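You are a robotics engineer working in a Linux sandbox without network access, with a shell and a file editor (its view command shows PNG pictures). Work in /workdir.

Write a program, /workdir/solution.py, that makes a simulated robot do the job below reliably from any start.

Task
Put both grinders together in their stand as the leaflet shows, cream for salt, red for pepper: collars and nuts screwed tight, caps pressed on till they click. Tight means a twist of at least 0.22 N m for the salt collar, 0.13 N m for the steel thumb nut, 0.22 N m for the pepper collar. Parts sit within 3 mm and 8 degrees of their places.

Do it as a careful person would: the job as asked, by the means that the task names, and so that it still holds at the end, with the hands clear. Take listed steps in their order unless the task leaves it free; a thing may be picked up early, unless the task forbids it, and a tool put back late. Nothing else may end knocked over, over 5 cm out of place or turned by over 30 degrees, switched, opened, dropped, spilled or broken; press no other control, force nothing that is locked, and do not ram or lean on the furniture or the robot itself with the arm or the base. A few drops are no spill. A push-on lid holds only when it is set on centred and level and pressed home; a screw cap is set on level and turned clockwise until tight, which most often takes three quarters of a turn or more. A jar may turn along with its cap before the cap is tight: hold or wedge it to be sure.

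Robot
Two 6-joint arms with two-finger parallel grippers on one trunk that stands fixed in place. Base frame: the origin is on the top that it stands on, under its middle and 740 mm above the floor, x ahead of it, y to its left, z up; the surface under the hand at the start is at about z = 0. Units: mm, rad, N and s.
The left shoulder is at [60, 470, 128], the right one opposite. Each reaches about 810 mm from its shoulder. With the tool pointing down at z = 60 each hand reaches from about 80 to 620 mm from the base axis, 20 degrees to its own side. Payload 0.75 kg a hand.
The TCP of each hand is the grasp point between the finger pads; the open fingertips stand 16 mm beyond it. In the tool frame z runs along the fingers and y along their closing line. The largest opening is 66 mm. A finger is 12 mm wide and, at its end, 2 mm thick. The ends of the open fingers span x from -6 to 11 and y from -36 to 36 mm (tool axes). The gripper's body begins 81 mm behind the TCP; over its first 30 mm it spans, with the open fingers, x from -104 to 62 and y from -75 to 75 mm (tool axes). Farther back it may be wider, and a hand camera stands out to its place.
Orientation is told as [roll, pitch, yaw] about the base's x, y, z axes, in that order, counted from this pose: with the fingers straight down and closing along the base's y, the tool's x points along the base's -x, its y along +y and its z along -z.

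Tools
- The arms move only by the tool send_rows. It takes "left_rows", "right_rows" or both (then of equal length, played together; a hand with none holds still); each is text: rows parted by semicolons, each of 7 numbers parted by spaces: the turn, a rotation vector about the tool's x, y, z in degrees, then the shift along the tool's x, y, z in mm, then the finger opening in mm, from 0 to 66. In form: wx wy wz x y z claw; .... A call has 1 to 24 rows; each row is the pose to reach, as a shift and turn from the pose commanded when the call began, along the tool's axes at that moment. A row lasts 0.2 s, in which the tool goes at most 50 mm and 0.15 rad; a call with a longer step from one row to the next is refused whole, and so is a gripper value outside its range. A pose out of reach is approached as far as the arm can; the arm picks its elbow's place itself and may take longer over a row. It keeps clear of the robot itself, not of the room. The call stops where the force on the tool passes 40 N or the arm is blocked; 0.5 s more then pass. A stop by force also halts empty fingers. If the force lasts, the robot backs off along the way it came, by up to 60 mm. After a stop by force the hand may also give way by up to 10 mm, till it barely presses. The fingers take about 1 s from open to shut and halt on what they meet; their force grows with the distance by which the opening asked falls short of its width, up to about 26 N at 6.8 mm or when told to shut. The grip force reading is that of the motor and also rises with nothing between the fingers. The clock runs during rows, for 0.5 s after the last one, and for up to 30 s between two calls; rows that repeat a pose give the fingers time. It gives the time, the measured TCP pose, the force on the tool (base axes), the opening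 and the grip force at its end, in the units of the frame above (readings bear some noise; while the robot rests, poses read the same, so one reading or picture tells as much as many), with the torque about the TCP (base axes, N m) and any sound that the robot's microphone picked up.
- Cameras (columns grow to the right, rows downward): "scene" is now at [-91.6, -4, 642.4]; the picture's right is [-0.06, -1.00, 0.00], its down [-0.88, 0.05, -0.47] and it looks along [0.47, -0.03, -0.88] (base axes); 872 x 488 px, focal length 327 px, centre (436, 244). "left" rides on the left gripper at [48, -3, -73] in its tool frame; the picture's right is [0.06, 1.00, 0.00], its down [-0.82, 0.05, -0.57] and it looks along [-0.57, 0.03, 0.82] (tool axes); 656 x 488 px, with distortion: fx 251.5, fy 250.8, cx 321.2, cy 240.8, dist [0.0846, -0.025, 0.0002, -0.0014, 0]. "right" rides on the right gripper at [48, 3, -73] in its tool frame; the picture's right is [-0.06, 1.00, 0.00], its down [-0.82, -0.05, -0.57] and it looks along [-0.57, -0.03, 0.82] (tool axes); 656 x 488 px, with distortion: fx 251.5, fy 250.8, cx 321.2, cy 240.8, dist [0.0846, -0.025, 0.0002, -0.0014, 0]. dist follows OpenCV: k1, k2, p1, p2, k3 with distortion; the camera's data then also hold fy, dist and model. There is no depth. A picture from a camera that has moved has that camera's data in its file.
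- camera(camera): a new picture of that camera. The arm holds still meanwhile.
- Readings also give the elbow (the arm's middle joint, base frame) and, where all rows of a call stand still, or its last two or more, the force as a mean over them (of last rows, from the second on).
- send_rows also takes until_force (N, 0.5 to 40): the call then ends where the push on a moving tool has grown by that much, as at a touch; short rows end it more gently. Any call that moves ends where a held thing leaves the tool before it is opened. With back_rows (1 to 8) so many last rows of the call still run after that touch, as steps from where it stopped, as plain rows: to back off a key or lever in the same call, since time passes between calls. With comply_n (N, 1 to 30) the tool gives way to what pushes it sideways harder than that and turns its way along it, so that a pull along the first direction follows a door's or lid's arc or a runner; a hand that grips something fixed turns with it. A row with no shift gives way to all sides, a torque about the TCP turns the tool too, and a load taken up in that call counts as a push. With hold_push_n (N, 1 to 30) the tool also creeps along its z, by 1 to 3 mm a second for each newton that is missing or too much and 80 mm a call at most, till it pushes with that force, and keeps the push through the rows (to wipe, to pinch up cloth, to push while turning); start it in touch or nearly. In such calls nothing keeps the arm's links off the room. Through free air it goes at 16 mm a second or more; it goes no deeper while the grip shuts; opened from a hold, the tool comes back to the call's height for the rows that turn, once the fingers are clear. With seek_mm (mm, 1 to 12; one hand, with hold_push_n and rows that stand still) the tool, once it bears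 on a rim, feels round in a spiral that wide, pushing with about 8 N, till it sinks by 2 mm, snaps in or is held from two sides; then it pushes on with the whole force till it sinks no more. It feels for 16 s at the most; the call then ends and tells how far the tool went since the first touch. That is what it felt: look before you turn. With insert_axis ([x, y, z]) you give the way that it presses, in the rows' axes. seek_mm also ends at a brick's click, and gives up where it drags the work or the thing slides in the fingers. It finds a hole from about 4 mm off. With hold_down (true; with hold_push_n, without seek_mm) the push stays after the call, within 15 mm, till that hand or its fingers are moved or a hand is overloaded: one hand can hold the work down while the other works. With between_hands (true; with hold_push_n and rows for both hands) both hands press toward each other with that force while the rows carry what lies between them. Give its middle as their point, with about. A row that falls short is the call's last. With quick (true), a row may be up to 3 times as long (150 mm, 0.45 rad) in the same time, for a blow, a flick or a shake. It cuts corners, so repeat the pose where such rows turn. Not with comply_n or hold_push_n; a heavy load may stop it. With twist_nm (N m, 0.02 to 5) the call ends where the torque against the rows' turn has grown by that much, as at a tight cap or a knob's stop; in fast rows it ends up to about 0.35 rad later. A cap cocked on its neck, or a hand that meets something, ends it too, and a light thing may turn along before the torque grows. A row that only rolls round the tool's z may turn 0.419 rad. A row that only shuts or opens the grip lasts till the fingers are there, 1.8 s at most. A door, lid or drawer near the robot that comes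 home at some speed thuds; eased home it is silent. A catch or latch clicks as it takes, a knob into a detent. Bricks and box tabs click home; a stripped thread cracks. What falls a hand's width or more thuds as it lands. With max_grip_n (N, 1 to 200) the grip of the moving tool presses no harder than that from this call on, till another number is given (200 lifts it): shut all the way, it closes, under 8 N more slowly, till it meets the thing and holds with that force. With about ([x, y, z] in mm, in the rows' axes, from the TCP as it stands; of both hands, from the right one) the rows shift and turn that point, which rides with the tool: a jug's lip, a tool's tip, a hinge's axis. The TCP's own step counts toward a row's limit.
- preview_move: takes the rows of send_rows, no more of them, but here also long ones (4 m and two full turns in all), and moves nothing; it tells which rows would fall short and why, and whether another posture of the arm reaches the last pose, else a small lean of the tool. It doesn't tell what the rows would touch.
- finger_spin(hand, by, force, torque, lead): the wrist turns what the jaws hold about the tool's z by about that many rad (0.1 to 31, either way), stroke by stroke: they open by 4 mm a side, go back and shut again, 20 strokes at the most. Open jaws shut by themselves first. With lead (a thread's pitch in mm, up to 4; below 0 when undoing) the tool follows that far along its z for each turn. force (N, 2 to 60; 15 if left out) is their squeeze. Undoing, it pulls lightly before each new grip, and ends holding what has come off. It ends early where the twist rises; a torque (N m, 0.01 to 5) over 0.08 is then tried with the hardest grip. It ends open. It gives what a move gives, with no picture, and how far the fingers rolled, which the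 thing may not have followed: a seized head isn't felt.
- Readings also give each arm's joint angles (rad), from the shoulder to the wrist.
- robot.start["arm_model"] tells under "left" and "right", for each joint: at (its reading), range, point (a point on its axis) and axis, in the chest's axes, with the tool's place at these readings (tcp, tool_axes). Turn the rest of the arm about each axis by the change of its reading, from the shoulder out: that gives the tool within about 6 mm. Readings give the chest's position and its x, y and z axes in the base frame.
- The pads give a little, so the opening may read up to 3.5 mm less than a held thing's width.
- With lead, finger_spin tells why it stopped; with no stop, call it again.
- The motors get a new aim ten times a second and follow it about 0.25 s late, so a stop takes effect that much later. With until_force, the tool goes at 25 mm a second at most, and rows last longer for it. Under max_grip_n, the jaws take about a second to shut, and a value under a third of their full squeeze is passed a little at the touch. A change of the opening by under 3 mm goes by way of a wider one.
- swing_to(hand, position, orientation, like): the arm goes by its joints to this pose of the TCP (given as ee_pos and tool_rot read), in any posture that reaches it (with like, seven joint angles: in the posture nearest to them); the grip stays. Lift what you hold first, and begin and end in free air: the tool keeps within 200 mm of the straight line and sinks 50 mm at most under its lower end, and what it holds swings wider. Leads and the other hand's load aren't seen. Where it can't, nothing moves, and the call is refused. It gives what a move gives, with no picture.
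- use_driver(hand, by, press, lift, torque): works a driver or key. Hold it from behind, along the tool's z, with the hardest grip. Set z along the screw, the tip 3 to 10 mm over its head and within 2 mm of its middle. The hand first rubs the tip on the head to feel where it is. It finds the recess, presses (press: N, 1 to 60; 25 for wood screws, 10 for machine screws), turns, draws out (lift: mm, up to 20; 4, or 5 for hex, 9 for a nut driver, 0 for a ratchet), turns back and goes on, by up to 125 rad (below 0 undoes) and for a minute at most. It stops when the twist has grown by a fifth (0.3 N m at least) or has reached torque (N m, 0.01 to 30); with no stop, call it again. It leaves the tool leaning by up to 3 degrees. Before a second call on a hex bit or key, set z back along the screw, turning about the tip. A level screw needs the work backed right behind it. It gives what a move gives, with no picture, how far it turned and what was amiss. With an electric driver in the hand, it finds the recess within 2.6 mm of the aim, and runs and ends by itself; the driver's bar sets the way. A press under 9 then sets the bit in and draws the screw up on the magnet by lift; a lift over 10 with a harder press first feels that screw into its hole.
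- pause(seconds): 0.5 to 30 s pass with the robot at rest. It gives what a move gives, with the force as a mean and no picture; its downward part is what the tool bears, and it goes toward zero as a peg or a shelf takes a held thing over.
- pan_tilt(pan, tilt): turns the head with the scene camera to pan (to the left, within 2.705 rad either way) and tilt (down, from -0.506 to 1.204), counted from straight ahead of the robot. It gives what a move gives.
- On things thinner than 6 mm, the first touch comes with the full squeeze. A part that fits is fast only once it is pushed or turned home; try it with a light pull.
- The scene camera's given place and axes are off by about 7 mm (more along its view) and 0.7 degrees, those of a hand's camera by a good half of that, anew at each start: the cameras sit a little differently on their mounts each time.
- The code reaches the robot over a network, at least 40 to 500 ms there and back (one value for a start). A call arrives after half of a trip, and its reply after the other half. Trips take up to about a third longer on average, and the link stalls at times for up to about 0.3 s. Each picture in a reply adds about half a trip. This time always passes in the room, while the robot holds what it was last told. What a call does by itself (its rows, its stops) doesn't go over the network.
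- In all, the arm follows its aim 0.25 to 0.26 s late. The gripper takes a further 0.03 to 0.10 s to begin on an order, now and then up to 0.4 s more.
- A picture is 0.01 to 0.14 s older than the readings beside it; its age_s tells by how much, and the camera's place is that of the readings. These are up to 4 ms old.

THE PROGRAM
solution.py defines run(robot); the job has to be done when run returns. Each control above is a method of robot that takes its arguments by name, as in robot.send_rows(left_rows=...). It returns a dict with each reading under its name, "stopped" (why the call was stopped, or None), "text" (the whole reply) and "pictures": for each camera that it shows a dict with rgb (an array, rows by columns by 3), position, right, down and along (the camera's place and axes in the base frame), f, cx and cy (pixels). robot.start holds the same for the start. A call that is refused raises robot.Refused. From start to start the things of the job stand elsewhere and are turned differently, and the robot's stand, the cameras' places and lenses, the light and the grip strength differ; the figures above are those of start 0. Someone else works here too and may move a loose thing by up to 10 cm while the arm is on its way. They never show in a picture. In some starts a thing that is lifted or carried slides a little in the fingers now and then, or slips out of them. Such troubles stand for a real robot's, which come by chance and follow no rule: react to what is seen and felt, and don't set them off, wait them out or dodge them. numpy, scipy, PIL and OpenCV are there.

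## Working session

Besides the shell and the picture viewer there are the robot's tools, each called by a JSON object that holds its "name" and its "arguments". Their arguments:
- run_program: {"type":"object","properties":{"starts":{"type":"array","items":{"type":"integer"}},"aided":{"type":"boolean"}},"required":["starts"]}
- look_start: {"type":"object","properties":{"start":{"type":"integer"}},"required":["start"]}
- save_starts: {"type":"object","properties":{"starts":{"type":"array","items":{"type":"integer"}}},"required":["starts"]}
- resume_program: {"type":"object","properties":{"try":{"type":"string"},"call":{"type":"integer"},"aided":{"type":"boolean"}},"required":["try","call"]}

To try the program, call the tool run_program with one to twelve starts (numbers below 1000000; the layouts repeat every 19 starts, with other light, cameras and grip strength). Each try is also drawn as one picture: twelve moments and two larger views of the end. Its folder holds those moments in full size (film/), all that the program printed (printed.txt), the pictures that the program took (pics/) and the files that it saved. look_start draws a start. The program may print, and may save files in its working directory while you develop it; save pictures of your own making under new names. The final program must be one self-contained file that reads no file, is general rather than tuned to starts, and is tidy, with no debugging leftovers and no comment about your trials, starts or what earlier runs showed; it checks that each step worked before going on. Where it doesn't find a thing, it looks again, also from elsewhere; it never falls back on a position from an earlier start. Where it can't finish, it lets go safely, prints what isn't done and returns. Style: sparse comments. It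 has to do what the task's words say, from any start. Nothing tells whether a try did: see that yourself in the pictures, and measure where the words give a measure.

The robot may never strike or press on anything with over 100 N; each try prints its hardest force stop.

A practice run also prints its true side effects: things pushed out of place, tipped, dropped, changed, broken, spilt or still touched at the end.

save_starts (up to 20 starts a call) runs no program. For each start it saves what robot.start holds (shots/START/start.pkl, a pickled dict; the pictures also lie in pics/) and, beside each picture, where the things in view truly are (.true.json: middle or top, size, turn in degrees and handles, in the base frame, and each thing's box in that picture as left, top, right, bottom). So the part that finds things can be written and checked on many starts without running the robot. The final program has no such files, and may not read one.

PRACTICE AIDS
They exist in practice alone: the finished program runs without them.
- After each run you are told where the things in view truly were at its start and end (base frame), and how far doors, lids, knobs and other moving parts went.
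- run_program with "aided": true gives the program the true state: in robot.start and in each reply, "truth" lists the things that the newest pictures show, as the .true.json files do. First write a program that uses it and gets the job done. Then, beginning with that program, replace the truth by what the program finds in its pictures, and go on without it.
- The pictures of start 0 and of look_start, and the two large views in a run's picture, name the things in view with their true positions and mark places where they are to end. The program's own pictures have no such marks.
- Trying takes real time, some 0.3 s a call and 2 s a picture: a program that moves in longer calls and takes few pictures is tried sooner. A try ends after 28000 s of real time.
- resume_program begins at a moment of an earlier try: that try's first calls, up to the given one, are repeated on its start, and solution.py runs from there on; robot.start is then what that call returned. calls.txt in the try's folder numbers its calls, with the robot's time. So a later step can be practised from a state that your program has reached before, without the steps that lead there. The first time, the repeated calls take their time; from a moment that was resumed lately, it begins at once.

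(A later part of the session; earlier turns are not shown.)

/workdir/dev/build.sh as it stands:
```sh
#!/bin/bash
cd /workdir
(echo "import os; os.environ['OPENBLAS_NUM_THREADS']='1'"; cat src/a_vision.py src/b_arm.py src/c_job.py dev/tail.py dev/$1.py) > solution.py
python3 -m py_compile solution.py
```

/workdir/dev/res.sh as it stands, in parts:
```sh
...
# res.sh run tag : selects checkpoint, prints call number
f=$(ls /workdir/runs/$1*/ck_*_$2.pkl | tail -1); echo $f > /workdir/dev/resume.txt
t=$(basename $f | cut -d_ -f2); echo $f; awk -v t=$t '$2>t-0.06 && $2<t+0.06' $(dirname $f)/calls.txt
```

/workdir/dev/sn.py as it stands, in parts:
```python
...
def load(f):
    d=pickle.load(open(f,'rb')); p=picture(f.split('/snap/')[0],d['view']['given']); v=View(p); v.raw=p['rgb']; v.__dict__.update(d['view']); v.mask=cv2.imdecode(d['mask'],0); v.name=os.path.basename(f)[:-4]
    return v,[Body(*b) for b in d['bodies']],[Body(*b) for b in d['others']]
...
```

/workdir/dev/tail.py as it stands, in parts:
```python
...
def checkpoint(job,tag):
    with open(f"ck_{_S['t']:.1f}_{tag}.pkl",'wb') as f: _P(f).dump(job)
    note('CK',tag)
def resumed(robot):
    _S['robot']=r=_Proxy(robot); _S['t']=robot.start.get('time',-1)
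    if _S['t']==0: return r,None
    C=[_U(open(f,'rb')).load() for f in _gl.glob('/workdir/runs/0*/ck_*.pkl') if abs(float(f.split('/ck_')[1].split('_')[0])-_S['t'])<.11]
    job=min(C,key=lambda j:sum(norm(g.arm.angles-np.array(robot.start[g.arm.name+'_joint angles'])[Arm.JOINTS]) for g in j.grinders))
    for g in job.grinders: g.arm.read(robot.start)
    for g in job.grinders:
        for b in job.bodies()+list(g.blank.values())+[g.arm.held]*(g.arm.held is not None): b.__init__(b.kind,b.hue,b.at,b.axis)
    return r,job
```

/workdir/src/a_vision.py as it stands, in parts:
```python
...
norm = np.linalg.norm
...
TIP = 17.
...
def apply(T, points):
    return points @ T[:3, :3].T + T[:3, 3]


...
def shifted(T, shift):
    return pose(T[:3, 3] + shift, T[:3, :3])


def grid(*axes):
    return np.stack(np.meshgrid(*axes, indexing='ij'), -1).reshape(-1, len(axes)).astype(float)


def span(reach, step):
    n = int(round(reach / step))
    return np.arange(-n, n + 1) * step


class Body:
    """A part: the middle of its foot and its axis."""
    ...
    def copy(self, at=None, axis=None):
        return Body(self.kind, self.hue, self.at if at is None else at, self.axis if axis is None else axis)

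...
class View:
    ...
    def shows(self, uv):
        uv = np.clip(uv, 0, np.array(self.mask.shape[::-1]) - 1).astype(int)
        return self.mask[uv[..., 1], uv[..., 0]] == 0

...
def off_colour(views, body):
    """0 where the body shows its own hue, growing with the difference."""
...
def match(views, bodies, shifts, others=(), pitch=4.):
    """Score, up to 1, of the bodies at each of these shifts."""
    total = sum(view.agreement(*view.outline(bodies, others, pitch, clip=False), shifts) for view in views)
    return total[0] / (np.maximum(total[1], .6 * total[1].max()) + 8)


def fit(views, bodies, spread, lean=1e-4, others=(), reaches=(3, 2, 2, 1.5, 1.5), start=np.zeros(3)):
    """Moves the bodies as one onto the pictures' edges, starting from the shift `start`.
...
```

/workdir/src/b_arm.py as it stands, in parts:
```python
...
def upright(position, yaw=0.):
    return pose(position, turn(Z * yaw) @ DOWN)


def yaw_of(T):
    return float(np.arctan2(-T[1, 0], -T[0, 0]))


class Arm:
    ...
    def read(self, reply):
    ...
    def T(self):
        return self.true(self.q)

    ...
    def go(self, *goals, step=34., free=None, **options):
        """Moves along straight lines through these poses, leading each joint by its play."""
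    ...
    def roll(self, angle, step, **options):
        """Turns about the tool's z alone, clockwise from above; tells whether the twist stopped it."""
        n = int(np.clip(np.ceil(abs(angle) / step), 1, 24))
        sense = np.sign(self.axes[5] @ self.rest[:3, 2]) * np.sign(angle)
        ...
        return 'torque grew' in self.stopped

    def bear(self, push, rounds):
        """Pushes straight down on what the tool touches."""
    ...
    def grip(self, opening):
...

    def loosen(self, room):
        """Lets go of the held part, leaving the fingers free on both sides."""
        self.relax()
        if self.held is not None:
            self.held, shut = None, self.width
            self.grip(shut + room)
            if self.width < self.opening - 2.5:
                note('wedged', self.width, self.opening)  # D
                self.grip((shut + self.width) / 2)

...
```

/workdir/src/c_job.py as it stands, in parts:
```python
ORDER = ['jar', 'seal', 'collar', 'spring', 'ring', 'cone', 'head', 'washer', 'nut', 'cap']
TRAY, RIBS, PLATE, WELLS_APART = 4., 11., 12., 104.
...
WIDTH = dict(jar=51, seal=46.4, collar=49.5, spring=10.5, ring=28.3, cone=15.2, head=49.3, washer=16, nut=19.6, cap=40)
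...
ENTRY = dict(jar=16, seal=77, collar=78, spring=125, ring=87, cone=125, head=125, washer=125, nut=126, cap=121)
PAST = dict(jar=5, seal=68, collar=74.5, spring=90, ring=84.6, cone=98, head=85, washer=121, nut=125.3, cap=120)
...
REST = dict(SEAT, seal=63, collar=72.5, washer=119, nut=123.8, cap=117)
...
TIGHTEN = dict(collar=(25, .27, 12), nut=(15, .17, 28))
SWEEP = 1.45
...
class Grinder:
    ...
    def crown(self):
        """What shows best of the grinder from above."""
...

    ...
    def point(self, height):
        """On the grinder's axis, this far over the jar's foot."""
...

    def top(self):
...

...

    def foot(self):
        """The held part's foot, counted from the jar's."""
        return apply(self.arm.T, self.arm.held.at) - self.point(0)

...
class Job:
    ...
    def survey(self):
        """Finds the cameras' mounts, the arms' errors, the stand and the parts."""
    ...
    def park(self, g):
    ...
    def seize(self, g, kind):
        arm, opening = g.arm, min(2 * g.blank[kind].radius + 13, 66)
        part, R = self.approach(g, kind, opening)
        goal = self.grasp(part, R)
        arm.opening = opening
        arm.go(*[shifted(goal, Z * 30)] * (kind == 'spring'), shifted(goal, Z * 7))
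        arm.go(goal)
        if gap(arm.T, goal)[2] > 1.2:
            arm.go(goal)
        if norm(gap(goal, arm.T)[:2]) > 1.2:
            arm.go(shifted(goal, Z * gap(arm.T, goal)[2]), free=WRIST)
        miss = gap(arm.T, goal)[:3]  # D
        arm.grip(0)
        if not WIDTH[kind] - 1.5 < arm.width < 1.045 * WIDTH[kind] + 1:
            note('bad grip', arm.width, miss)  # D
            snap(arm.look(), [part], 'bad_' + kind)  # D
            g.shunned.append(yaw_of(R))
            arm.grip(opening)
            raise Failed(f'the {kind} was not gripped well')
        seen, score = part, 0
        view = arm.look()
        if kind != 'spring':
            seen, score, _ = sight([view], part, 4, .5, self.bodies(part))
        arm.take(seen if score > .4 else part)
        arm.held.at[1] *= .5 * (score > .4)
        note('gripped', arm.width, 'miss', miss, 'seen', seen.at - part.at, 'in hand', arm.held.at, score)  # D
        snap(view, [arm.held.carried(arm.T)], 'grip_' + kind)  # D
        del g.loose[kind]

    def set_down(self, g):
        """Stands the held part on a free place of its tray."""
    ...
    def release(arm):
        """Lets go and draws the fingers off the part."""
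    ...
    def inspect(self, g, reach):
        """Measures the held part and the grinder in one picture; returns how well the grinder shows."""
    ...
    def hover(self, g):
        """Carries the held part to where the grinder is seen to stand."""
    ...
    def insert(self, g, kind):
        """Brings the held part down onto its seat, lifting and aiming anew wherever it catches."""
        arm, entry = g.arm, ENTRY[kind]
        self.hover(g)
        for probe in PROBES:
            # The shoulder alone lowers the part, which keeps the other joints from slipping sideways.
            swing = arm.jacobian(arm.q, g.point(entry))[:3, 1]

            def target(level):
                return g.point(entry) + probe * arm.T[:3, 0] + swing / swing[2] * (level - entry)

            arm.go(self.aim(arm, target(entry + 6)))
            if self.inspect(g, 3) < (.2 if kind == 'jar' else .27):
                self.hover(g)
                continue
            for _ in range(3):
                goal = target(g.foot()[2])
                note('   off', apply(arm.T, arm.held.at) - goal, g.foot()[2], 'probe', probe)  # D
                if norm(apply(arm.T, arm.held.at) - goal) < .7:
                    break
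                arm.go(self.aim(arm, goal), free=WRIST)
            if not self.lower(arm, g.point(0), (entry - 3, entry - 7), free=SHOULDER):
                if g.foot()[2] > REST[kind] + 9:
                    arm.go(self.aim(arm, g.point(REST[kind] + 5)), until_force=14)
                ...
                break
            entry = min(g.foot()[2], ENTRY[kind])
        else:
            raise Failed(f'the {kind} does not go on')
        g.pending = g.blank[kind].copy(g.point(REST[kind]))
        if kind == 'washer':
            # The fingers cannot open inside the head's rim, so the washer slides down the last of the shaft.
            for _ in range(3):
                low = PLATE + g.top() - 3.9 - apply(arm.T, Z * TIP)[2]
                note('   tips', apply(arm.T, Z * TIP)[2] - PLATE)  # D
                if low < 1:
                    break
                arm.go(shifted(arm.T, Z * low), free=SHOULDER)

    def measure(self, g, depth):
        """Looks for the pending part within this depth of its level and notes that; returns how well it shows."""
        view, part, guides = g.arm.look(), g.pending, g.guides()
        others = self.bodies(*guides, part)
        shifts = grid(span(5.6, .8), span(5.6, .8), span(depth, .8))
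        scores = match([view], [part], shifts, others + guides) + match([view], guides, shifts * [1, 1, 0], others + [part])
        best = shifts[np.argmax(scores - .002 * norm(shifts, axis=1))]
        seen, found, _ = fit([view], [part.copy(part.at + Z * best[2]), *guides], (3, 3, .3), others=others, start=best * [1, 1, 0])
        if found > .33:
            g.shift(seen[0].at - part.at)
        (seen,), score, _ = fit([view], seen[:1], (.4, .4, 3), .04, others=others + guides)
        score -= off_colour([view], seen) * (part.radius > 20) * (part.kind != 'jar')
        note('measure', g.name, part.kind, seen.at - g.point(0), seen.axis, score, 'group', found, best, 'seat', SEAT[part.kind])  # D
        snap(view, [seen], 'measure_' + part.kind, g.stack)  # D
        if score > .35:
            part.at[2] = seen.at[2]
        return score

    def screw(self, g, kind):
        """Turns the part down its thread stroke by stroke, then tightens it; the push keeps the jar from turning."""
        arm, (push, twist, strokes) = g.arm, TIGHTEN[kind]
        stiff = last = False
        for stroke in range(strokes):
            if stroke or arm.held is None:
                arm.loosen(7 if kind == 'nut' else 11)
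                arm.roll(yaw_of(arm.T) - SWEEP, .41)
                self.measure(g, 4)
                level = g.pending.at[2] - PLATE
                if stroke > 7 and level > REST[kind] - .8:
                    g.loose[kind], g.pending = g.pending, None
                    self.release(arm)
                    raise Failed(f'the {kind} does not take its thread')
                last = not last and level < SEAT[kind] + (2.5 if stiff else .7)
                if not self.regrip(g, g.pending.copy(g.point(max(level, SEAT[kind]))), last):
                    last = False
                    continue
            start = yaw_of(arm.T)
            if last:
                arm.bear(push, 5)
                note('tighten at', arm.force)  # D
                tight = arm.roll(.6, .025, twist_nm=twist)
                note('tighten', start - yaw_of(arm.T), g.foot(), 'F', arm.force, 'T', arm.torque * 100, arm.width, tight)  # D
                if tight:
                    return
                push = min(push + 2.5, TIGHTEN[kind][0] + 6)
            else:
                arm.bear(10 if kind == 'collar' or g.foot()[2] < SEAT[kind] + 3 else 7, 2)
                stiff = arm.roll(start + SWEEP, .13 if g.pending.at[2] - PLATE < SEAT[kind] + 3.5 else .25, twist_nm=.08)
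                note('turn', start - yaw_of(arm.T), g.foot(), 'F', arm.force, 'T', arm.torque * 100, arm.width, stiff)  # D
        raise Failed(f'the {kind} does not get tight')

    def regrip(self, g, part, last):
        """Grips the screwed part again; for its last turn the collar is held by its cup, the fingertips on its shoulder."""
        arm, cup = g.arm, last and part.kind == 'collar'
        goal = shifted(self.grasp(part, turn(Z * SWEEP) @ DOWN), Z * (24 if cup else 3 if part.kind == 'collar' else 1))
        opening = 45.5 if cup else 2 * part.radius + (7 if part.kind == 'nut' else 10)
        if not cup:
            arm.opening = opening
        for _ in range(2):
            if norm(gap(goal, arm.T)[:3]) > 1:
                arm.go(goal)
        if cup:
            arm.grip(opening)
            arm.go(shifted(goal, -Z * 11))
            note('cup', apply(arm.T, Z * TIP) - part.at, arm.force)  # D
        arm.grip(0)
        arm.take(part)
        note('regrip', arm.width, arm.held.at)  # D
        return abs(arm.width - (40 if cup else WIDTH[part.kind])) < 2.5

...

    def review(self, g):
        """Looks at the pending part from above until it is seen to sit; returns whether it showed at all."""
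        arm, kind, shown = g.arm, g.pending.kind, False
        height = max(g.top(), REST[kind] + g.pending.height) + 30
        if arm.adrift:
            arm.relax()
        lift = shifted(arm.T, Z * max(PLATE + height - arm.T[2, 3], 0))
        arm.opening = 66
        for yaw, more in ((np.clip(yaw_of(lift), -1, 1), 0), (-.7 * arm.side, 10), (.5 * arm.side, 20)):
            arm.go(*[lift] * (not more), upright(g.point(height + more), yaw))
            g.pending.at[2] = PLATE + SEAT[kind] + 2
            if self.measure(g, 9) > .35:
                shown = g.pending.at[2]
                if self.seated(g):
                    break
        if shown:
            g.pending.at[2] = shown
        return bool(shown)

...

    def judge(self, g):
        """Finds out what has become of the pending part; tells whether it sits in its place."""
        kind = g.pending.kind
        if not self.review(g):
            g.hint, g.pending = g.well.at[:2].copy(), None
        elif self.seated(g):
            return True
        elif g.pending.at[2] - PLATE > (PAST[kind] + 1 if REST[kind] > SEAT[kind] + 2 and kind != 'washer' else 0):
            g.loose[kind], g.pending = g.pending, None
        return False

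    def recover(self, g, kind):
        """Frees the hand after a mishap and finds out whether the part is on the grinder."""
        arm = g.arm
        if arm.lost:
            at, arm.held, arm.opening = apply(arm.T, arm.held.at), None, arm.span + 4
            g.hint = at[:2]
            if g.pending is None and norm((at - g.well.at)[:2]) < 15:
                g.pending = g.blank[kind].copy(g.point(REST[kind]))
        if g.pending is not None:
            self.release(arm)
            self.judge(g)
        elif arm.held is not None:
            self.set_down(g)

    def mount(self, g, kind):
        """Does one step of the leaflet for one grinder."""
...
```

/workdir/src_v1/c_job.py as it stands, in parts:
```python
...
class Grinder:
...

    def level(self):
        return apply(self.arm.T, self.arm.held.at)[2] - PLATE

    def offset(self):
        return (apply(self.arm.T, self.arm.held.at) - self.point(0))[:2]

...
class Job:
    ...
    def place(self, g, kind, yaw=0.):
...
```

```bash
cd /workdir; python3 - <<'E'
p='src/b_arm.py'; s=open(p).read()
s=s.replace("""        if self.held is not None:
            self.held, shut = None, self.width
""","""        if not self.opening:
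            self.held, shut = None, self.width
""")
open(p,'w').write(s)
p='src/c_job.py'; s=open(p).read()
s=s.replace("""        arm, entry = g.arm, ENTRY[kind]
        self.hover(g)""","""        arm, entry, doubted = g.arm, ENTRY[kind], False
        self.hover(g)""")
s=s.replace("""            if self.inspect(g, 3) < (.2 if kind == 'jar' else .27):
                self.hover(g)
                continue
""","""            if self.inspect(g, 3) < (.2 if kind == 'jar' else .27) and not doubted:
                doubted = True
                self.hover(g)
                continue
""")
s=s.replace("""                low = PLATE + g.top() - 3.9 - apply(arm.T, Z * TIP)[2]
""","""                low = g.crown().point(g.crown().height)[2] + 2.3 - apply(arm.T, Z * TIP)[2]
""")
s=s.replace("""        score -= off_colour([view], seen) * (part.radius > 20) * (part.kind != 'jar')
""","")
s=s.replace("""                arm.bear(10 if kind == 'collar' or g.foot()[2] < SEAT[kind] + 3 else 7, 2)
                stiff = arm.roll(start + SWEEP, .13 if g.pending.at[2] - PLATE < SEAT[kind] + 3.5 else .25, twist_nm=.08)
""","""                near = g.level() < SEAT[kind] + 2.5
                arm.bear(11 if near else 8, 2)
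                stiff = arm.roll(start + SWEEP, .13 if near else .25, twist_nm=.08)
""")
s=s.replace("""                level = g.pending.at[2] - PLATE
                if stroke > 7 and level > REST[kind] - .8:""","""                if stroke > 7 and g.level() > REST[kind] - .8:""")
s=s.replace("""last = not last and level < SEAT[kind] + (2.5 if stiff else .7)
                if not self.regrip(g, g.pending.copy(g.point(max(level, SEAT[kind]))), last):""","""last = not last and g.level() < SEAT[kind] + (2.5 if stiff else .5)
                if not self.regrip(g, g.pending.copy(g.point(max(g.level(), SEAT[kind]))), last):""")
s=s.replace("""    def foot(self):""","""    def level(self):
        \"\"\"Height of the pending part's foot over the jar's.\"\"\"
        return self.pending.at[2] - PLATE

    def foot(self):""")
s=s.replace("""        opening = 45.5 if cup else 2 * part.radius + (7 if part.kind == 'nut' else 10)
        if not cup:
            arm.opening = opening
        for _ in range(2):""","""        if not cup and arm.width < WIDTH[part.kind] + 4:
            arm.grip(WIDTH[part.kind] + 9)
        for _ in range(2):""")
s=s.replace("arm.grip(opening)\n            arm.go(shifted(goal, -Z * 11))","arm.grip(45.5)\n            arm.go(shifted(goal, -Z * 11))")
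a=s.index("    def review(self"); b=s.index("    def recover(self")
s=s[:a]+'''    def judge(self, g):
        """Looks from above what has become of the pending part; tells whether it sits in its place."""
        arm, part, kind, levels = g.arm, g.pending, g.pending.kind, []
        height = max(g.top(), REST[kind] + part.height) + 30
        lift = shifted(arm.T, Z * max(PLATE + height - arm.T[2, 3], 0))
        arm.opening = 66
        for yaw, more in ((np.clip(yaw_of(lift), -1, 1), 0), (-.7 * arm.side, 10), (.5 * arm.side, 20)):
            arm.go(*[lift] * (not more), upright(g.point(height + more), yaw))
            part.at[2] = PLATE + SEAT[kind] + 2
            if self.measure(g, 9) > .35:
                levels.append(g.level())
                if -4 < g.level() - SEAT[kind] < (1.5 if kind == 'cap' else 2.4):
                    return True
        if not levels:
            g.hint, g.pending = g.well.at[:2].copy(), None
            return False
        part.at[2] = PLATE + np.median(levels)
        if kind not in ('collar', 'nut', 'cap') or g.level() > PAST[kind] + 1.5:
            g.loose[kind], g.pending = part, None
        return False

'''+s[b:]
s+='''
    def withdraw(self):
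        """Puts down what is still held and takes the hands away."""
        for g in self.grinders:
            for _ in range(2):
                try:
                    if g.arm.lost:
                        g.arm.held = None
                    elif g.pending is not None:
                        self.release(g.arm)
                    elif g.arm.held is not None:
                        self.set_down(g)
                    g.arm.opening = 66
                    self.park(g)
                    break
                except Failed as why:
                    print(f'While drawing back: {why}.')


def run(robot):
    job = Job(robot)
    try:
        job.survey()
        for kind in ORDER:
            for g in job.grinders:
                job.mount(g, kind)
    except Failed as why:
        print(f'Stopped: {why}.')
        job.withdraw()
    for g in job.grinders:
        missing = ORDER[len(g.stack):]
        print(f'The {g.name} grinder ' + (f'still lacks: {", ".join(missing)}.' if missing else 'is assembled.'))
'''
open(p,'w').write(s)
p='dev/tail.py'; s=open(p).read()
s=s.replace("    for g in job.grinders: g.arm.read(robot.start)\n","""    for g in job.grinders:
        for k,v in dict(pending=None,hint=None).items(): g.__dict__.setdefault(k,v)
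        for k,v in dict(clicked=False,span=0.).items(): g.arm.__dict__.setdefault(k,v)
        g.arm.read(robot.start)
""")
open(p,'w').write(s)
E
cat > dev/x6.py <<'E'
def run(robot):
    robot,job=resumed(robot)
    try:
        if job is None:
            job=Job(robot); job.survey(); job.grinders[1].arm.grip(66); checkpoint(job,'survey')
        for i,kind in enumerate(ORDER):
            for g in job.grinders:
                if len(g.stack)==i: job.mount(g,kind); checkpoint(job,g.name+kind)
    except Failed as e: print('Stopped:',e); job.withdraw()
    for g in job.grinders: print(g.name,ORDER[len(g.stack):])
E
cat > dev/x7.py <<'E'
def run(robot):
    robot,job=resumed(robot)
    try:
        if job is None:
            job=Job(robot); job.survey(); job.grinders[1].arm.grip(66); job.only=int(abs(robot.start['left_ee_pos'][0])*10)%2; checkpoint(job,'survey')
        g=job.grinders[job.only]
        if g.arm.held is not None and g.pending is None: g.pending=g.blank[g.arm.held.kind].copy(g.point(REST[g.arm.held.kind]))
        for i,kind in enumerate(ORDER):
            if len(g.stack)==i: job.mount(g,kind); checkpoint(job,g.name+kind)
    except Failed as e: print('Stopped:',e); job.withdraw()
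E
dev/build.sh x7
cat > dev/neg.py <<'E'
# negatives: look for the next part in the view that checked the previous one
import sys,glob; sys.path.insert(0,'/workdir/dev')
from sn import *
O=['jar','seal','collar','spring','ring','cone','head','washer','nut','cap']
SEAT = dict(jar=0, seal=62, collar=66, spring=82.5, ring=82.5, cone=92.5, head=83, washer=114, nut=118, cap=114)
R={}
for run in sorted(glob.glob('runs/'+sys.argv[1]+'*')):
    for i,k in enumerate(O[:-1]):
        F=sorted(glob.glob(f'{run}/snap/*measure_{k}.pkl'))
        if not F: continue
        v,B,S=load(F[-1]); S=S+[B[0].copy([*B[0].at[:2],12+SEAT[k]],Z)]; n=O[i+1]
        part=Body(n,'grey',[*B[0].at[:2],12+SEAT[n]+2])
        kinds=('collar','head') if len(S)>2 else ('jar',); guides=[b for b in S if b.kind in kinds]; others=[b for b in S if b not in guides]
        shifts=grid(span(5.6,.8),span(5.6,.8),span(9,.8))
        sc=match([v],[part],shifts,others+guides)+match([v],guides,shifts*[1,1,0],others+[part])
        best=shifts[np.argmax(sc-.002*norm(shifts,axis=1))]
        seen,found,_=fit([v],[part.copy(part.at+Z*best[2]),*guides],(3,3,.3),others=others,start=best*[1,1,0])
        (s,),score,_=fit([v],seen[:1],(.4,.4,3),.04,others=others+guides)
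        R.setdefault(n,[]).append(f'{score:.2f}@{s.at[2]-12-SEAT[n]:.1f}')
for k,v in R.items(): print(k,*v)
E
python3 dev/neg.py 017; dev/res.sh 017_start0 saltnutdown
```

```text
seal 0.54@-3.7 0.46@-3.0 0.39@-3.4 0.38@-2.6 0.49@-2.7 0.43@-1.3 0.33@-2.7 0.44@-3.0 0.47@-3.3 0.46@-3.2 0.55@-3.4
collar 0.22@-8.9 0.16@-7.4 0.20@-8.5 0.24@-5.7 0.24@-7.4 0.29@-7.3 0.20@-6.4 0.17@-7.3 0.23@-8.3 0.21@-9.2 0.25@-8.6
spring 0.25@-5.3 0.33@-5.4 0.18@-6.1 0.14@-5.7 0.20@-5.5 0.35@-5.6 0.12@7.4 0.40@-5.1 0.18@-5.4 0.17@-5.1 0.15@-5.4
ring 0.24@-5.7 0.26@-0.5 0.39@-4.0 0.25@-5.8 0.36@-5.0 0.26@-4.5 0.47@-4.9 0.43@-3.8 0.35@-4.8
cone 0.61@-8.0 0.46@-7.7 0.65@-5.3 0.49@-9.8 0.33@-6.3 0.56@-5.2 0.66@0.2 0.37@-6.5 0.69@-6.0
head 0.25@-9.4 0.25@-7.7 0.25@-5.4 0.28@-10.8 0.35@-9.3 0.25@-8.2 0.25@-8.2 0.29@-10.0 0.28@-9.9
washer 0.19@9.9 0.28@8.8 0.20@8.9 0.24@8.2 0.27@10.0 0.30@8.2 0.21@9.6 0.19@10.1 0.27@7.6
nut 0.32@-3.2 0.38@-4.1 0.33@-3.7 0.56@5.0 0.32@-2.4 0.64@6.1 0.36@-3.6 0.37@-3.3 0.56@10.9
cap 0.26@11.9 0.22@1.8 0.16@11.7 0.22@8.0 0.19@6.7 0.24@9.5
/workdir/runs/017_start0/ck_543.8_saltnutdown.pkl
399 543.8 s send_rows
```

```bash
cd /workdir; python3 - <<'E'
p='src/c_job.py'; s=open(p).read()
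s=s.replace("""        if score > .35:
            part.at[2] = seen.at[2]
        return score
""","""        faint = part.kind in ('jar', 'spring')
        if score < (.36 if faint else .4 if part.kind in TIGHTEN else .45) or seen.at[2] - PLATE < SEAT[part.kind] - (4 if faint else 2.2):
            return False
        part.at[2] = seen.at[2]
        return True
""")
s=s.replace("and notes that; returns how well it shows.","and notes that; tells whether it shows.")
s=s.replace("""            if self.measure(g, 9) > .35:
                levels.append(g.level())
                if -4 < g.level() - SEAT[kind] < (1.5 if kind == 'cap' else 2.4):""","""            if self.measure(g, 6 if not more else 10):
                levels.append(g.level())
                if g.level() - SEAT[kind] < (1.5 if kind == 'cap' else 2.4):""")
s=s.replace("part.at[2] = PLATE + SEAT[kind] + 2\n","part.at[2] = PLATE + SEAT[kind] + 3\n")
open(p,'w').write(s)
E
dev/build.sh x7
```

```text
(no output)
```

{"name": "resume_program", "arguments": {"try": "runs/017_start0", "call": 399}}

```text
start 0: the program ran to its end; ended at 826 s after 195 calls; force stops 0; side effects: none; picture: runs/018_start0/film.png
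truly, at the start (base frame, mm): grinder stand middle [167.0, -5.0, 15.0], turned -93.0 degrees; rock salt jar middle [243.0, 328.0, 43.0], turned -88.0 degrees; jar seal middle [148.0, 325.0, 13.0], turned -88.0 degrees; burr spring middle [62.0, 165.0, 9.0], turned -88.0 degrees; ring burr middle [137.0, 167.0, 11.0], turned -88.0 degrees; cone burr middle [98.0, 206.0, 11.0], turned -88.0 degrees; salt twist head middle [247.0, 172.0, 21.0], turned -88.0 degrees; nylon washer middle [60.0, 245.0, 13.0], turned -88.0 degrees; peppercorn jar middle [247.0, -349.0, 43.0], turned -91.0 degrees; jar seal middle [152.0, -347.0, 13.0], turned -91.0 degrees; ring burr middle [139.0, -189.0, 11.0], turned -91.0 degrees; cone burr middle [101.0, -228.0, 11.0], turned -91.0 degrees; pepper twist head middle [249.0, -193.0, 21.0], turned -91.0 degrees; nylon washer middle [63.0, -268.0, 13.0], turned -91.0 degrees; salt collar middle [245.0, 250.0, 34.0], turned -88.0 degrees; steel thumb nut middle [58.0, 323.0, 10.0], turned -88.0 degrees
truly, at the end (base frame, mm): grinder stand middle [168.0, -4.0, 15.0], turned -94.0 degrees; rock salt jar middle [180.0, 46.0, 51.0], turned 141.0 degrees; salt twist head middle [181.0, 46.0, 112.0], turned -118.0 degrees; peppercorn jar middle [247.0, -349.0, 43.0], turned -91.0 degrees; jar seal middle [152.0, -347.0, 13.0], turned -91.0 degrees; ring burr middle [139.0, -189.0, 11.0], turned -91.0 degrees; cone burr middle [101.0, -228.0, 11.0], turned -91.0 degrees; pepper twist head middle [249.0, -193.0, 21.0], turned -91.0 degrees; nylon washer middle [63.0, -268.0, 13.0], turned -91.0 degrees; salt collar middle [180.0, 46.0, 108.0], turned -29.0 degrees; salt dust cap middle [181.0, 46.0, 137.0], turned -88.0 degrees; pepper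 collar middle [248.0, -271.0, 34.0], turned -91.0 degrees; steel thumb nut middle [62.0, -346.0, 10.0], turned -91.0 degrees; pepper dust cap middle [163.0, -269.0, 15.0], turned -91.0 degrees; salt parts tray middle [155.0, 247.0, 6.0], turned -88.0 degrees; pepper parts tray middle [158.0, -269.0, 6.0], turned -91.0 degrees
```

```bash
cd /workdir; cat runs/018_start0/printed.txt; grep -v "  go" runs/018_start0/notes.txt | grep -v preview | cut -c1-200
```

```text
545   bear [-0.2  0.5 12.6] for 8 [177.0  45.2 138.6]
546   bear [ 0.3 -1.9  4.8] for 8 [176.7  45.7 138.5]
549 turn 1.44 [  0.2  -0.3 123.4] F [-0.4 -2.2  1.4] T [-7.0  1.0  5.0] 19.20 False
553 measure salt nut [ -0.6  -0.3 124.0] ax[-0.1 -0.4] 0.67 group 0.53 [0.0 1.6 0.0] seat 118
556 regrip 19.80 [-1.2 -0.3 19.5]
557   bear [ 0.5 -0.7  7.6] for 8 [177.0  47.0 138.3]
560 turn 2.89 [ -0.8  -1.9 123.5] F [-1.2  0.0  4.6] T [10.0 10.0  1.0] 19.80 False
565 measure salt nut [ -0.3  -0.1 123.6] ax[-0.1 -0.2] 0.62 group 0.52 [ 0.0 -0.8  0.0] seat 118
569 regrip 19.20 [-1.5  0.0 20.4]
570   bear [ 0.4 -2.4  8.1] for 8 [176.9  46.8 138.8]
572   bear [-0.1 -0.7  6.4] for 8 [176.7  46.3 138.8]
575 turn 2.89 [ -0.3  -1.4 122.8] F [-0.2  0.0  5.9] T [1.0 8.0 3.0] 19.20 False
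579 measure salt nut [ -0.1  -0.2 123.1] ax[ 0.4 -0.4] 0.63 group 0.56 [ 0.0  0.0 -0.8] seat 118
581 regrip 19.80 [-1.0 -0.3 19.8]
583   bear [-0.3 -0.7  7.9] for 8 [176.7  47.0 137.8]
586 turn 2.89 [ -0.9   0.4 122.5] F [-0.7  2.3  5.3] T [ 1.0 -3.0  4.0] 19.80 False
591 measure salt nut [ -0.2  -0.1 122.8] ax[ 1.0 -0.4] 0.61 group 0.50 [ 0.0 -0.8  0.0] seat 118
592 regrip 19.60 [ 0.5 -0.6 19.3]
594   bear [-0.3  0.1  6.5] for 8 [176.8  48.1 137.0]
595   bear [ 0.7 -0.7  9.8] for 8 [176.8  48.0 137.0]
598 turn 2.89 [ -1.3   2.1 121.4] F [-1.1  0.5  6.8] T [-4.0 -4.0  4.0] 19.20 False
603 measure salt nut [ -0.3   0.1 122.0] ax[ 1.1 -0.6] 0.64 group 0.48 [0.0 0.0 0.0] seat 118
607 regrip 19.60 [-1.4 -0.3 20.4]
608   bear [ 1.1 -4.9 11.5] for 8 [176.7  46.7 137.3]
609   bear [-1.2  1.3  1.2] for 8 [176.8  46.3 137.3]
612 turn 2.89 [ -1.7  -2.7 122.1] F [-0.7  3.5 -2.0] T [-2.0  2.0  2.0] 19.20 False
617 measure salt nut [ -0.2   0.2 122.2] ax[ 0.7 -0.5] 0.63 group 0.46 [ 0.0 -0.8  0.8] seat 118
620 regrip 19.80 [-0.6 -0.7 20.5]
621   bear [-1.0 -0.1  3.8] for 8 [176.6  46.3 137.7]
623   bear [0.9 2.2 5.7] for 8 [176.6  46.3 137.6]
626 turn 2.89 [ -2.0   0.0 121.9] F [-0.6  0.5  7.2] T [ 3.0  3.0 -3.0] 19.80 False
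630 measure salt nut [ -0.3   0.0 121.7] ax[ 1.2 -0.7] 0.58 group 0.53 [0.0 0.0 0.0] seat 118
634 regrip 19.20 [-2.4  0.3 20.5]
635   bear [-0.5  1.4  4.2] for 8 [177.6  44.8 137.3]
637   bear [ 0.8 -2.2 12.6] for 8 [176.9  45.2 137.0]
640 turn 2.89 [  0.3  -1.0 120.7] F [-1.3  2.0  9.3] T [9.0 6.0 2.0] 19.20 False
644 measure salt nut [ -0.4   0.1 120.2] ax[ 0.7 -1.7] 0.62 group 0.48 [ 0.0  0.0 -0.8] seat 118
648 regrip 19.80 [-0.9  0.7 20.9]
649   bear [ 0.1 -0.2  8.4] for 11 [177.1  46.9 135.5]
650   bear [ 0.9 -2.0 12.9] for 11 [177.1  47.0 135.4]
656 turn 2.90 [ -0.1   1.2 117.6] F [ 0.4 -2.2 11.6] T [6.0 4.0 6.0] 19.80 False
660 measure salt nut [ -0.7  -0.0 119.7] ax[3.0 0.1] 0.63 group 0.50 [ 0.0  0.8 -0.8] seat 118
664 regrip 19.80 [ 0.4 -0.6 19.2]
666   bear [0.3 1.0 4.6] for 11 [176.9  48.3 133.7]
667   bear [-0.2 -0.9 11.1] for 11 [176.8  48.3 133.6]
672 turn 2.89 [ -1.5   2.6 118.9] F [-0.3 -0.8 10.2] T [4.0 5.0 2.0] 19.80 False
677 measure salt nut [ -0.5   0.0 119.7] ax[3.0 1.3] 0.62 group 0.46 [-0.8  0.8  0.0] seat 118
681 regrip 19.20 [-0.1 -0.4 19.5]
682   bear [-0.4  0.5  8.8] for 11 [176.7  47.9 134.0]
683   bear [ 0.1 -1.3  9.0] for 11 [176.7  48.0 134.0]
688 turn 2.89 [ -0.8   1.5 118.6] F [0.6 0.8 6.1] T [-1.0 -6.0  2.0] 19.20 False
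693 measure salt nut [ -0.7  -0.0 119.0] ax[3.3 0.5] 0.63 group 0.52 [ 0.0  0.8 -0.8] seat 118
695 regrip 19.80 [-0.4 -0.6 19.4]
696   bear [-0.2 -0.1  6.7] for 11 [176.9  48.4 133.3]
697   bear [-0.8  0.4 11.4] for 11 [176.9  48.4 133.3]
703 turn 2.89 [ -1.3   0.2 118.1] F [ 1.0 -2.5 12.6] T [6.0 3.0 3.0] 19.80 False
708 measure salt nut [ -0.6  -0.0 118.6] ax[3.4 0.6] 0.63 group 0.49 [ 0.0 -0.8  0.0] seat 118
711 regrip 19.60 [-0.8 -0.5 20.0]
712   bear [-1.5 -0.6  7.4] for 11 [176.9  47.2 133.5]
714   bear [ 0.5 -0.2 10.0] for 11 [176.5  46.9 133.3]
719 turn 2.88 [ -0.6   0.2 116.7] F [-0.6  1.1 11.6] T [10.0  0.0  0.0] 19.20 False
724 measure salt nut [ -0.3  -0.1 118.4] ax[2.1 0.3] 0.59 group 0.48 [ 0.0 -0.8  0.0] seat 118
727 regrip 19.80 [-1.2  0.6 20.2]
728   bear [-0.6 -0.5  9.2] for 15 [177.6  47.1 133.2]
729   bear [ 0.8 -2.3 13.0] for 15 [177.5  47.1 132.8]
730   bear [ 0.2 -1.1 12.9] for 15 [177.3  46.9 131.6]
732   bear [-0.8 -0.5 12.1] for 15 [177.6  46.8 129.4]
733   bear [ 0.4  0.7 13.0] for 15 [177.4  46.8 128.9]
733 tighten at [ 0.4  0.7 13.0]
738 tighten 0.59 [ -0.9   0.2 113.6] F [-0.4  1.8 14.5] T [ -4.0 -12.0   6.0] 19.20 False
742 measure salt nut [ -0.2   0.2 118.5] ax[ 0.8 -1.0] 0.62 group 0.53 [0.0 0.0 0.0] seat 118
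746 regrip 19.20 [-0.7  0.4 21.3]
747   bear [-0.8 -2.0  7.1] for 11 [177.4  46.9 134.4]
748   bear [ 0.1 -2.6 11.8] for 11 [177.4  46.7 134.4]
752 STOP stopped in row 14 (left hand): the torque grew by the amount asked; the commanded pose is  F [-1.0  1.3 -0.3] T [-7.0  4.0  3.0]
753 turn 1.47 [ -0.8   1.0 117.8] F [ 0.8 -0.4  1.4] T [13.0  4.0 -2.0] 19.20 True
756 measure salt nut [ -0.3  -0.1 118.3] ax[1.7 3.4] 0.53 group 0.50 [0.0 0.0 0.8] seat 118
760 regrip 19.40 [-1.6  0.6 20.8]
762   bear [-0.5 -1.3 12.5] for 17.50 [177.5  45.1 133.8]
763   bear [ 0.1 -0.6 12.8] for 17.50 [177.4  44.6 131.7]
764   bear [ 0.0 -1.1 12.7] for 17.50 [177.1  44.9 129.1]
765   bear [ 0.1 -0.7 17.9] for 17.50 [177.3  44.7 128.7]
765 tighten at [ 0.1 -0.7 17.9]
767 STOP stopped in row 4 (left hand): the torque grew by the amount asked; the commanded pose is n F [0.1 0.7 0.5] T [-5.0  2.0 -6.0]
768 tighten 0.02 [ -1.4  -1.4 112.9] F [-0.1 -1.4  1.9] T [17.0  9.0  2.0] 19.20 True
773 measure salt nut [  0.1   0.1 117.0] ax[0.4 1.6] 0.57 group 0.56 [ 0.0  0.0 -4.0] seat 118
777 CK saltnut
779 pick salt cap [158.1 247.4   4.0] [ 0.1 -0.1  0.2] 0.84 yaw -0.00 lean 0.00
785 gripped 38.80 miss [-0.1  1.3 -1.1] seen [0.4 0.6 0.0] in hand [ 1.7  0.0 22.2] 0.85
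789 inspect far 38.80 in hand [ 1.8 -0.0 22.1] ax[-0.5  0.4] 0.74 target [-0.0  0.2  0.2] 0.57
793 inspect near 38.80 in hand [ 1.6 -0.0 22.3] ax[-0.0  0.3] 0.63 target [-0.4 -0.3 -0.0] 0.48
793    off [1.5 0.1 0.0] 127.75 probe 0
794    off [-1.2  2.5  0.0] 126.33 probe 0
795    off [-0.6  1.0  0.0] 126.00 probe 0
797    foot [ -0.1  -0.0 119.7] for 118 F 0.10
798    foot [  0.2   0.1 114.8] for 114 F 3.50
799    foot [  0.1   0.1 114.9] for 111.83 F 2.10
800 SOUND ['heard: snap']
800    foot [  0.3  -0.1 113.6] for 108.83 F 8.40
800 peck cap [  0.3  -0.1 113.6] rest 117
800 CK saltcapdown
805 measure salt cap [  0.4  -0.1 114.3] ax[-0.2  0.9] 0.60 group 0.46 [ 0.0 -0.8 -0.8] seat 114
812   bear [-1.0  1.3 14.0] for 12 [181.5  46.3 146.8]
813   bear [-0.4 -1.7  7.7] for 12 [181.5  46.5 146.8]
813 press 12 [  3.5  -0.3 134.8] [-0.4 -1.7  7.7] False
814   bear [-0.8  0.8 16.6] for 20 [181.5  46.8 147.0]
815   bear [-0.3  0.8 21.7] for 20 [181.5  46.6 146.9]
815 press 20 [  3.6  -0.2 134.9] [-0.3  0.8 21.7] False
816   bear [ 1.0 -0.1 24.6] for 26 [181.4  46.8 146.9]
818   bear [ 0.2  1.6 24.4] for 26 [181.3  46.8 146.9]
818 press 26 [  3.3  -0.0 134.9] [ 0.2  1.6 24.4] False
819   bear [ 0.5 -0.9 29.5] for 31 [181.4  46.9 146.8]
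820   bear [ 0.7 -2.6 32.1] for 31 [181.4  47.0 146.8]
820 press 31 [  3.4   0.2 134.8] [ 0.7 -2.6 32.1] False
822 measure salt cap [  0.4  -0.1 114.2] ax[-0.2  0.4] 0.61 group 0.51 [ 0.0  0.0 -1.6] seat 114
826 CK saltcap
```

View /workdir/runs/018_start0/film.png

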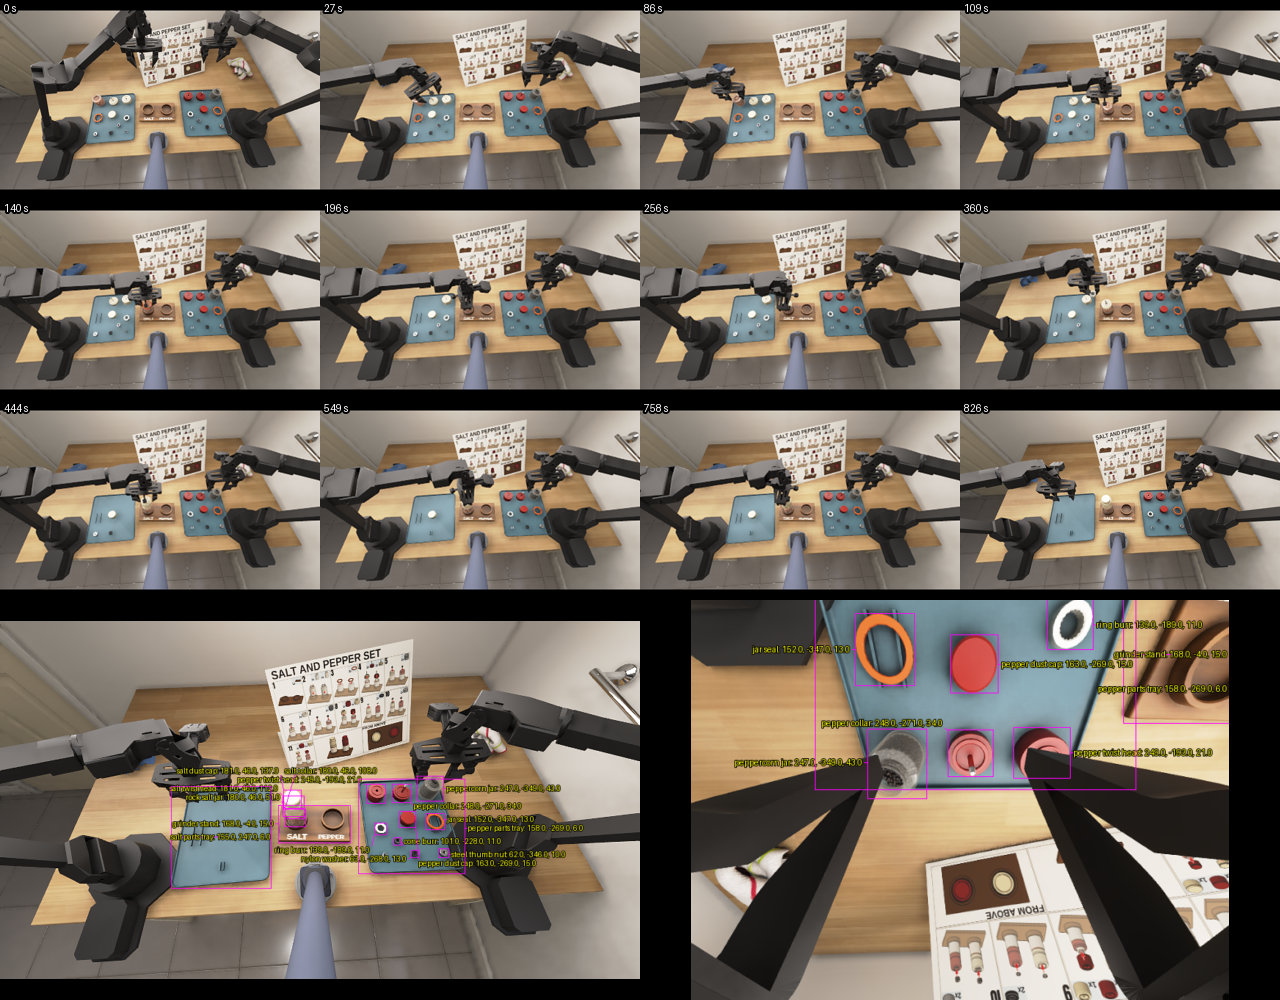

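```bash
cd /workdir; for f in runs/01[67]*/notes.txt; do echo == $f $(grep -m1 "pick .* jar" $f | cut -d' ' -f3); grep -E " tighten |STOP.*torque" $f | grep -v "tighten at" | sed 's/stopped in//; s/(.*F \[/ F [/' | cut -c1-150; done; echo; grep -h " turn " runs/017*/notes.txt | awk '{print}' | grep -E " (6[6-9]|7[0-3])\.[0-9]\] F" | sed 's/.*F \[/[/' | head -40
```

```text
== runs/016_start1/notes.txt salt
== runs/016_start12/notes.txt salt
== runs/016_start17/notes.txt salt
== runs/016_start2/notes.txt salt
== runs/016_start5/notes.txt salt
305 STOP  row 3  F [-1.2  0.5 -0.7] T [ 0.0  7.0 -3.0]
320 STOP  row 7  F [ 0.6 -1.2  3.8] T [ 5.0  5.0 -3.0]
321 tighten 0.10 [-0.1  0.3 73.1] F [-0.6  1.9 -2.0] T [ 4.0 -6.0  1.0] 49.30 False
== runs/016_start9/notes.txt salt
== runs/017_start0/notes.txt salt
230 STOP  row 21  F [-1.1  1.2 -1.0] T [-4.0  1.0 -3.0]
250 tighten 0.56 [-0.8  1.3 66.3] F [-0.6  1.7 15.2] T [-2.0 -4.0 23.0] 49.80 True
271 tighten 0.57 [ 1.4  3.0 59.0] F [ 1.1  0.6 13.2] T [-23.0 -21.0  23.0] 49.80 True
291 tighten 0.58 [-1.8  1.0 61.7] F [ 0.2 -1.3 17.7] T [-6.0  0.0 25.0] 49.60 True
306 STOP  row 4  F [ 0.0 -0.5  2.2] T [ 8.0  6.0 -4.0]
307 tighten 0.02 [-0.0  0.4 65.0] F [-1.1  4.0  1.3] T [12.0  0.0  1.0] 49.60 False
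== runs/017_start1/notes.txt salt
202 STOP  row 20  F [ 0.0  0.1 -0.3] T [-14.0  -3.0  -1.0]
216 STOP  row 7  F [-0.6  0.9  3.3] T [-16.0   4.0   2.0]
217 tighten 0.12 [ 1.1 -1.8 65.7] F [ 1.7 -2.6 -0.7] T [ 6.0  6.0 -3.0] 49.50 False
== runs/017_start10/notes.txt pepper
197 STOP  row 23  F [-0.6 -0.7 -0.9] T [ 3.0 -2.0 -2.0]
216 tighten 0.57 [-0.4  0.1 65.5] F [ 0.4 -0.2 15.1] T [ -4.0 -11.0  22.0] 49.10 True
230 STOP  row 15  F [-0.1 -0.4  4.3] T [-12.0  18.0  -2.0]
231 tighten 0.32 [-0.6 -0.7 62.1] F [-0.1  0.5  0.4] T [-20.0  11.0   2.0] 48.50 False
== runs/017_start11/notes.txt pepper
199 STOP  row 20  F [-0.1 -1.8  1.2] T [  3.0 -10.0  -8.0]
219 tighten 0.58 [-0.8 -1.0 66.9] F [-0.4  0.4 12.0] T [-10.0  21.0  19.0] 49.90 True
236 tighten 0.57 [ 0.6 -0.7 66.0] F [ 0.2 -3.0 19.1] T [ 0.0 -2.0 24.0] 49.90 True
253 tighten 0.56 [-1.2 -1.0 66.4] F [ 0.2 -1.8 16.5] T [ 5.0  0.0 29.0] 49.90 True
270 tighten 0.57 [-0.4  0.2 64.6] F [ 1.5  0.5 20.1] T [-5.0  3.0 23.0] 49.90 True
== runs/017_start12/notes.txt salt
194 STOP  row 21  F [-0.2 -1.0  0.5] T [ 2.0 -7.0 -8.0]
213 tighten 0.57 [ 0.7 -0.3 65.9] F [ 0.5 -2.5 16.4] T [15.0 17.0 25.0] 49.70 True
225 STOP  row 5  F [ 0.5 -0.6  3.4] T [ 8.0  5.0 -3.0]
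226 tighten 0.07 [ 0.6  0.4 66.1] F [-0.6 -1.6 -2.5] T [ 7.0 -1.0 -1.0] 49.20 False
== runs/017_start17/notes.txt salt
224 STOP  row 5  F [-0.8 -1.4  0.0] T [-15.0  -2.0  -3.0]
244 tighten 0.57 [-0.7 -1.0 66.4] F [-1.3  0.4 16.2] T [ 3.0 14.0 28.0] 49.90 True
259 tighten 0.56 [ 0.7  0.9 66.8] F [ 1.0 -2.9 23.4] T [-4.0 -3.0 29.0] 49.70 True
273 tighten 0.57 [-1.7 -0.8 66.6] F [-1.2  1.4 17.7] T [13.0 11.0 25.0] 49.70 True
284 STOP  row 4  F [0.5 0.7 4.1] T [ 6.0 -1.0 -5.0]
285 tighten 0.04 [-0.5  1.1 66.7] F [-1.1  2.3  0.8] T [ 8.0 -1.0  1.0] 49.30 False
== runs/017_start2/notes.txt pepper
237 STOP  row 20  F [-1.0 -3.2  2.6] T [ 9.0 -1.0 -8.0]
258 tighten 0.56 [-0.9 -0.1 66.0] F [ 0.4 -2.7 17.4] T [14.0 -2.0 23.0] 49.80 True
278 tighten 0.57 [-1.2 -0.4 65.8] F [ 1.4 -0.3 18.9] T [-8.0 -6.0 20.0] 49.80 True
296 tighten 0.56 [ 0.3  1.4 65.8] F [ 1.0  1.7 18.8] T [-10.0  -4.0  26.0] 49.50 True
313 tighten 0.57 [-0.7 -0.3 65.4] F [-0.7 -2.0 20.8] T [-5.0 -2.0 24.0] 49.50 True
== runs/017_start3/notes.txt salt
219 STOP  row 3  F [ 0.2  0.9 -0.2] T [ 0.0 -7.0 -4.0]
235 STOP  row 18  F [0.0 0.2 1.7] T [ 3.0 -3.0 -3.0]
236 tighten 0.38 [ 0.1  0.3 66.2] F [-1.1 -0.4 -6.1] T [ 7.0 -3.0 -5.0] 49.60 False
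== runs/017_start4/notes.txt pepper
211 STOP  row 21  F [-0.7 -1.2 -1.6] T [ 8.0 -5.0 -2.0]
227 STOP  row 9  F [ 0.2 -1.0 -0.3] T [10.0 -9.0 -3.0]
228 tighten 0.15 [-0.8  0.3 66.6] F [0.5 3.5 1.1] T [-9.0 -1.0  2.0] 50.00 False
== runs/017_start6/notes.txt
== runs/017_start7/notes.txt pepper
193 STOP  row 22  F [-0.1 -1.3  0.4] T [ 2.0  0.0 -3.0]
208 STOP  row 8  F [-1.1 -2.3  3.4] T [-1.0 -2.0 -3.0]
208 tighten 0.13 [-0.7  0.1 66.5] F [ 1.7  4.6 -0.4] T [-6.0  4.0 -3.0] 49.70 False
== runs/017_start8/notes.txt pepper
213 STOP  row 20  F [-0.2 -1.4 -1.2] T [ 12.0 -11.0  -1.0]
228 STOP  row 6  F [-0.1 -1.7  3.7] T [  9.0 -13.0  -4.0]
228 tighten 0.09 [-0.6  0.8 66.1] F [ 0.3  2.7 -1.1] T [-2.0  4.0  1.0] 50.00 False

[-0.3 -0.6  9.7] T [15.0 -7.0  3.0] 49.80 True
[-0.4 -0.2  7.2] T [ 14.0 -20.0   9.0] 49.20 True
[-0.5 -0.2  7.6] T [12.0 10.0  3.0] 50.00 True
[-0.9  0.8 -0.5] T [ 0.0  2.0 -3.0] 49.20 False
[0.7 1.0 8.1] T [-5.0 13.0  3.0] 49.80 True
[-0.1 -0.1  1.8] T [-10.0  -7.0   4.0] 49.20 True
[ 0.2 -1.5  3.8] T [-5.0 -2.0  3.0] 50.20 True
[ 0.1  1.1 -1.3] T [ 5.0  1.0 -1.0] 49.20 False
[-1.8 -2.4  7.1] T [-1.0 28.0  4.0] 49.80 True
[-1.1 -4.9 10.9] T [-9.0 21.0  5.0] 49.40 True
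[-2.2 -5.3  9.4] T [ 6.0 20.0  0.0] 50.00 True
[-1.9 -2.4 -0.5] T [-9.0  4.0  2.0] 49.10 False
[-0.5 -1.3 12.1] T [ -5.0 -11.0  -2.0] 49.60 True
[ 0.0 -3.0  7.8] T [-3.0 18.0  3.0] 49.30 True
[-0.8 -5.2 13.4] T [-4.0  2.0  3.0] 49.90 True
[-0.1  0.0 -1.8] T [-6.0 -1.0  0.0] 49.00 False
[-0.5  0.3  9.6] T [ 4.0 -4.0  3.0] 49.50 True
[-0.7 -2.2  8.1] T [  8.0 -20.0   8.0] 49.70 True
[ 0.2 -3.1  6.2] T [  5.0 -17.0   7.0] 49.70 True
[ 0.0 -3.5  0.1] T [ 8.0 -5.0 -2.0] 49.90 False
[-0.2 -1.1 10.1] T [  3.0 -22.0   6.0] 49.70 True
[-0.2 -0.3  3.7] T [-3.0 10.0  3.0] 49.30 True
[-0.4 -1.9 11.6] T [ -8.0 -23.0   7.0] 49.90 True
[-0.6 -0.8  6.0] T [ 3.0 -5.0  4.0] 49.10 True
[-1.3  1.2  1.2] T [ 5.0 -4.0  0.0] 49.90 False
[-0.6 -0.8  3.5] T [  3.0 -10.0   6.0] 49.80 True
[-0.1 -0.7  8.2] T [  8.0 -10.0   2.0] 49.50 True
[-0.6 -2.2  9.7] T [ 3.0 -9.0  2.0] 49.80 True
[ 0.3 -0.5  1.1] T [-6.0  1.0  0.0] 49.10 False
[-0.8  2.7  7.6] T [-12.0 -24.0   3.0] 49.90 True
[-0.2  0.2  6.9] T [-13.0  -7.0   4.0] 49.30 True
[-1.3  7.4 10.1] T [17.0  5.0  3.0] 48.70 True
[0.3 0.9 8.3] T [ 0.0 -8.0  6.0] 49.30 True
[-0.3  5.0  0.7] T [ 5.0 -1.0  2.0] 50.20 False
[ 0.2  0.9 12.9] T [  5.0 -14.0   1.0] 49.60 True
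[ 0.9  1.1 12.1] T [-14.0  32.0   4.0] 49.30 True
[ 0.0 -3.3 11.3] T [-19.0  -1.0   5.0] 49.60 True
[ 1.5  2.2 -2.3] T [-7.0  3.0 -1.0] 49.30 False
[-2.2 -2.6  8.7] T [16.0  8.0  4.0] 49.90 True
[-0.7 -0.6  7.3] T [-19.0  27.0   6.0] 49.40 True
```

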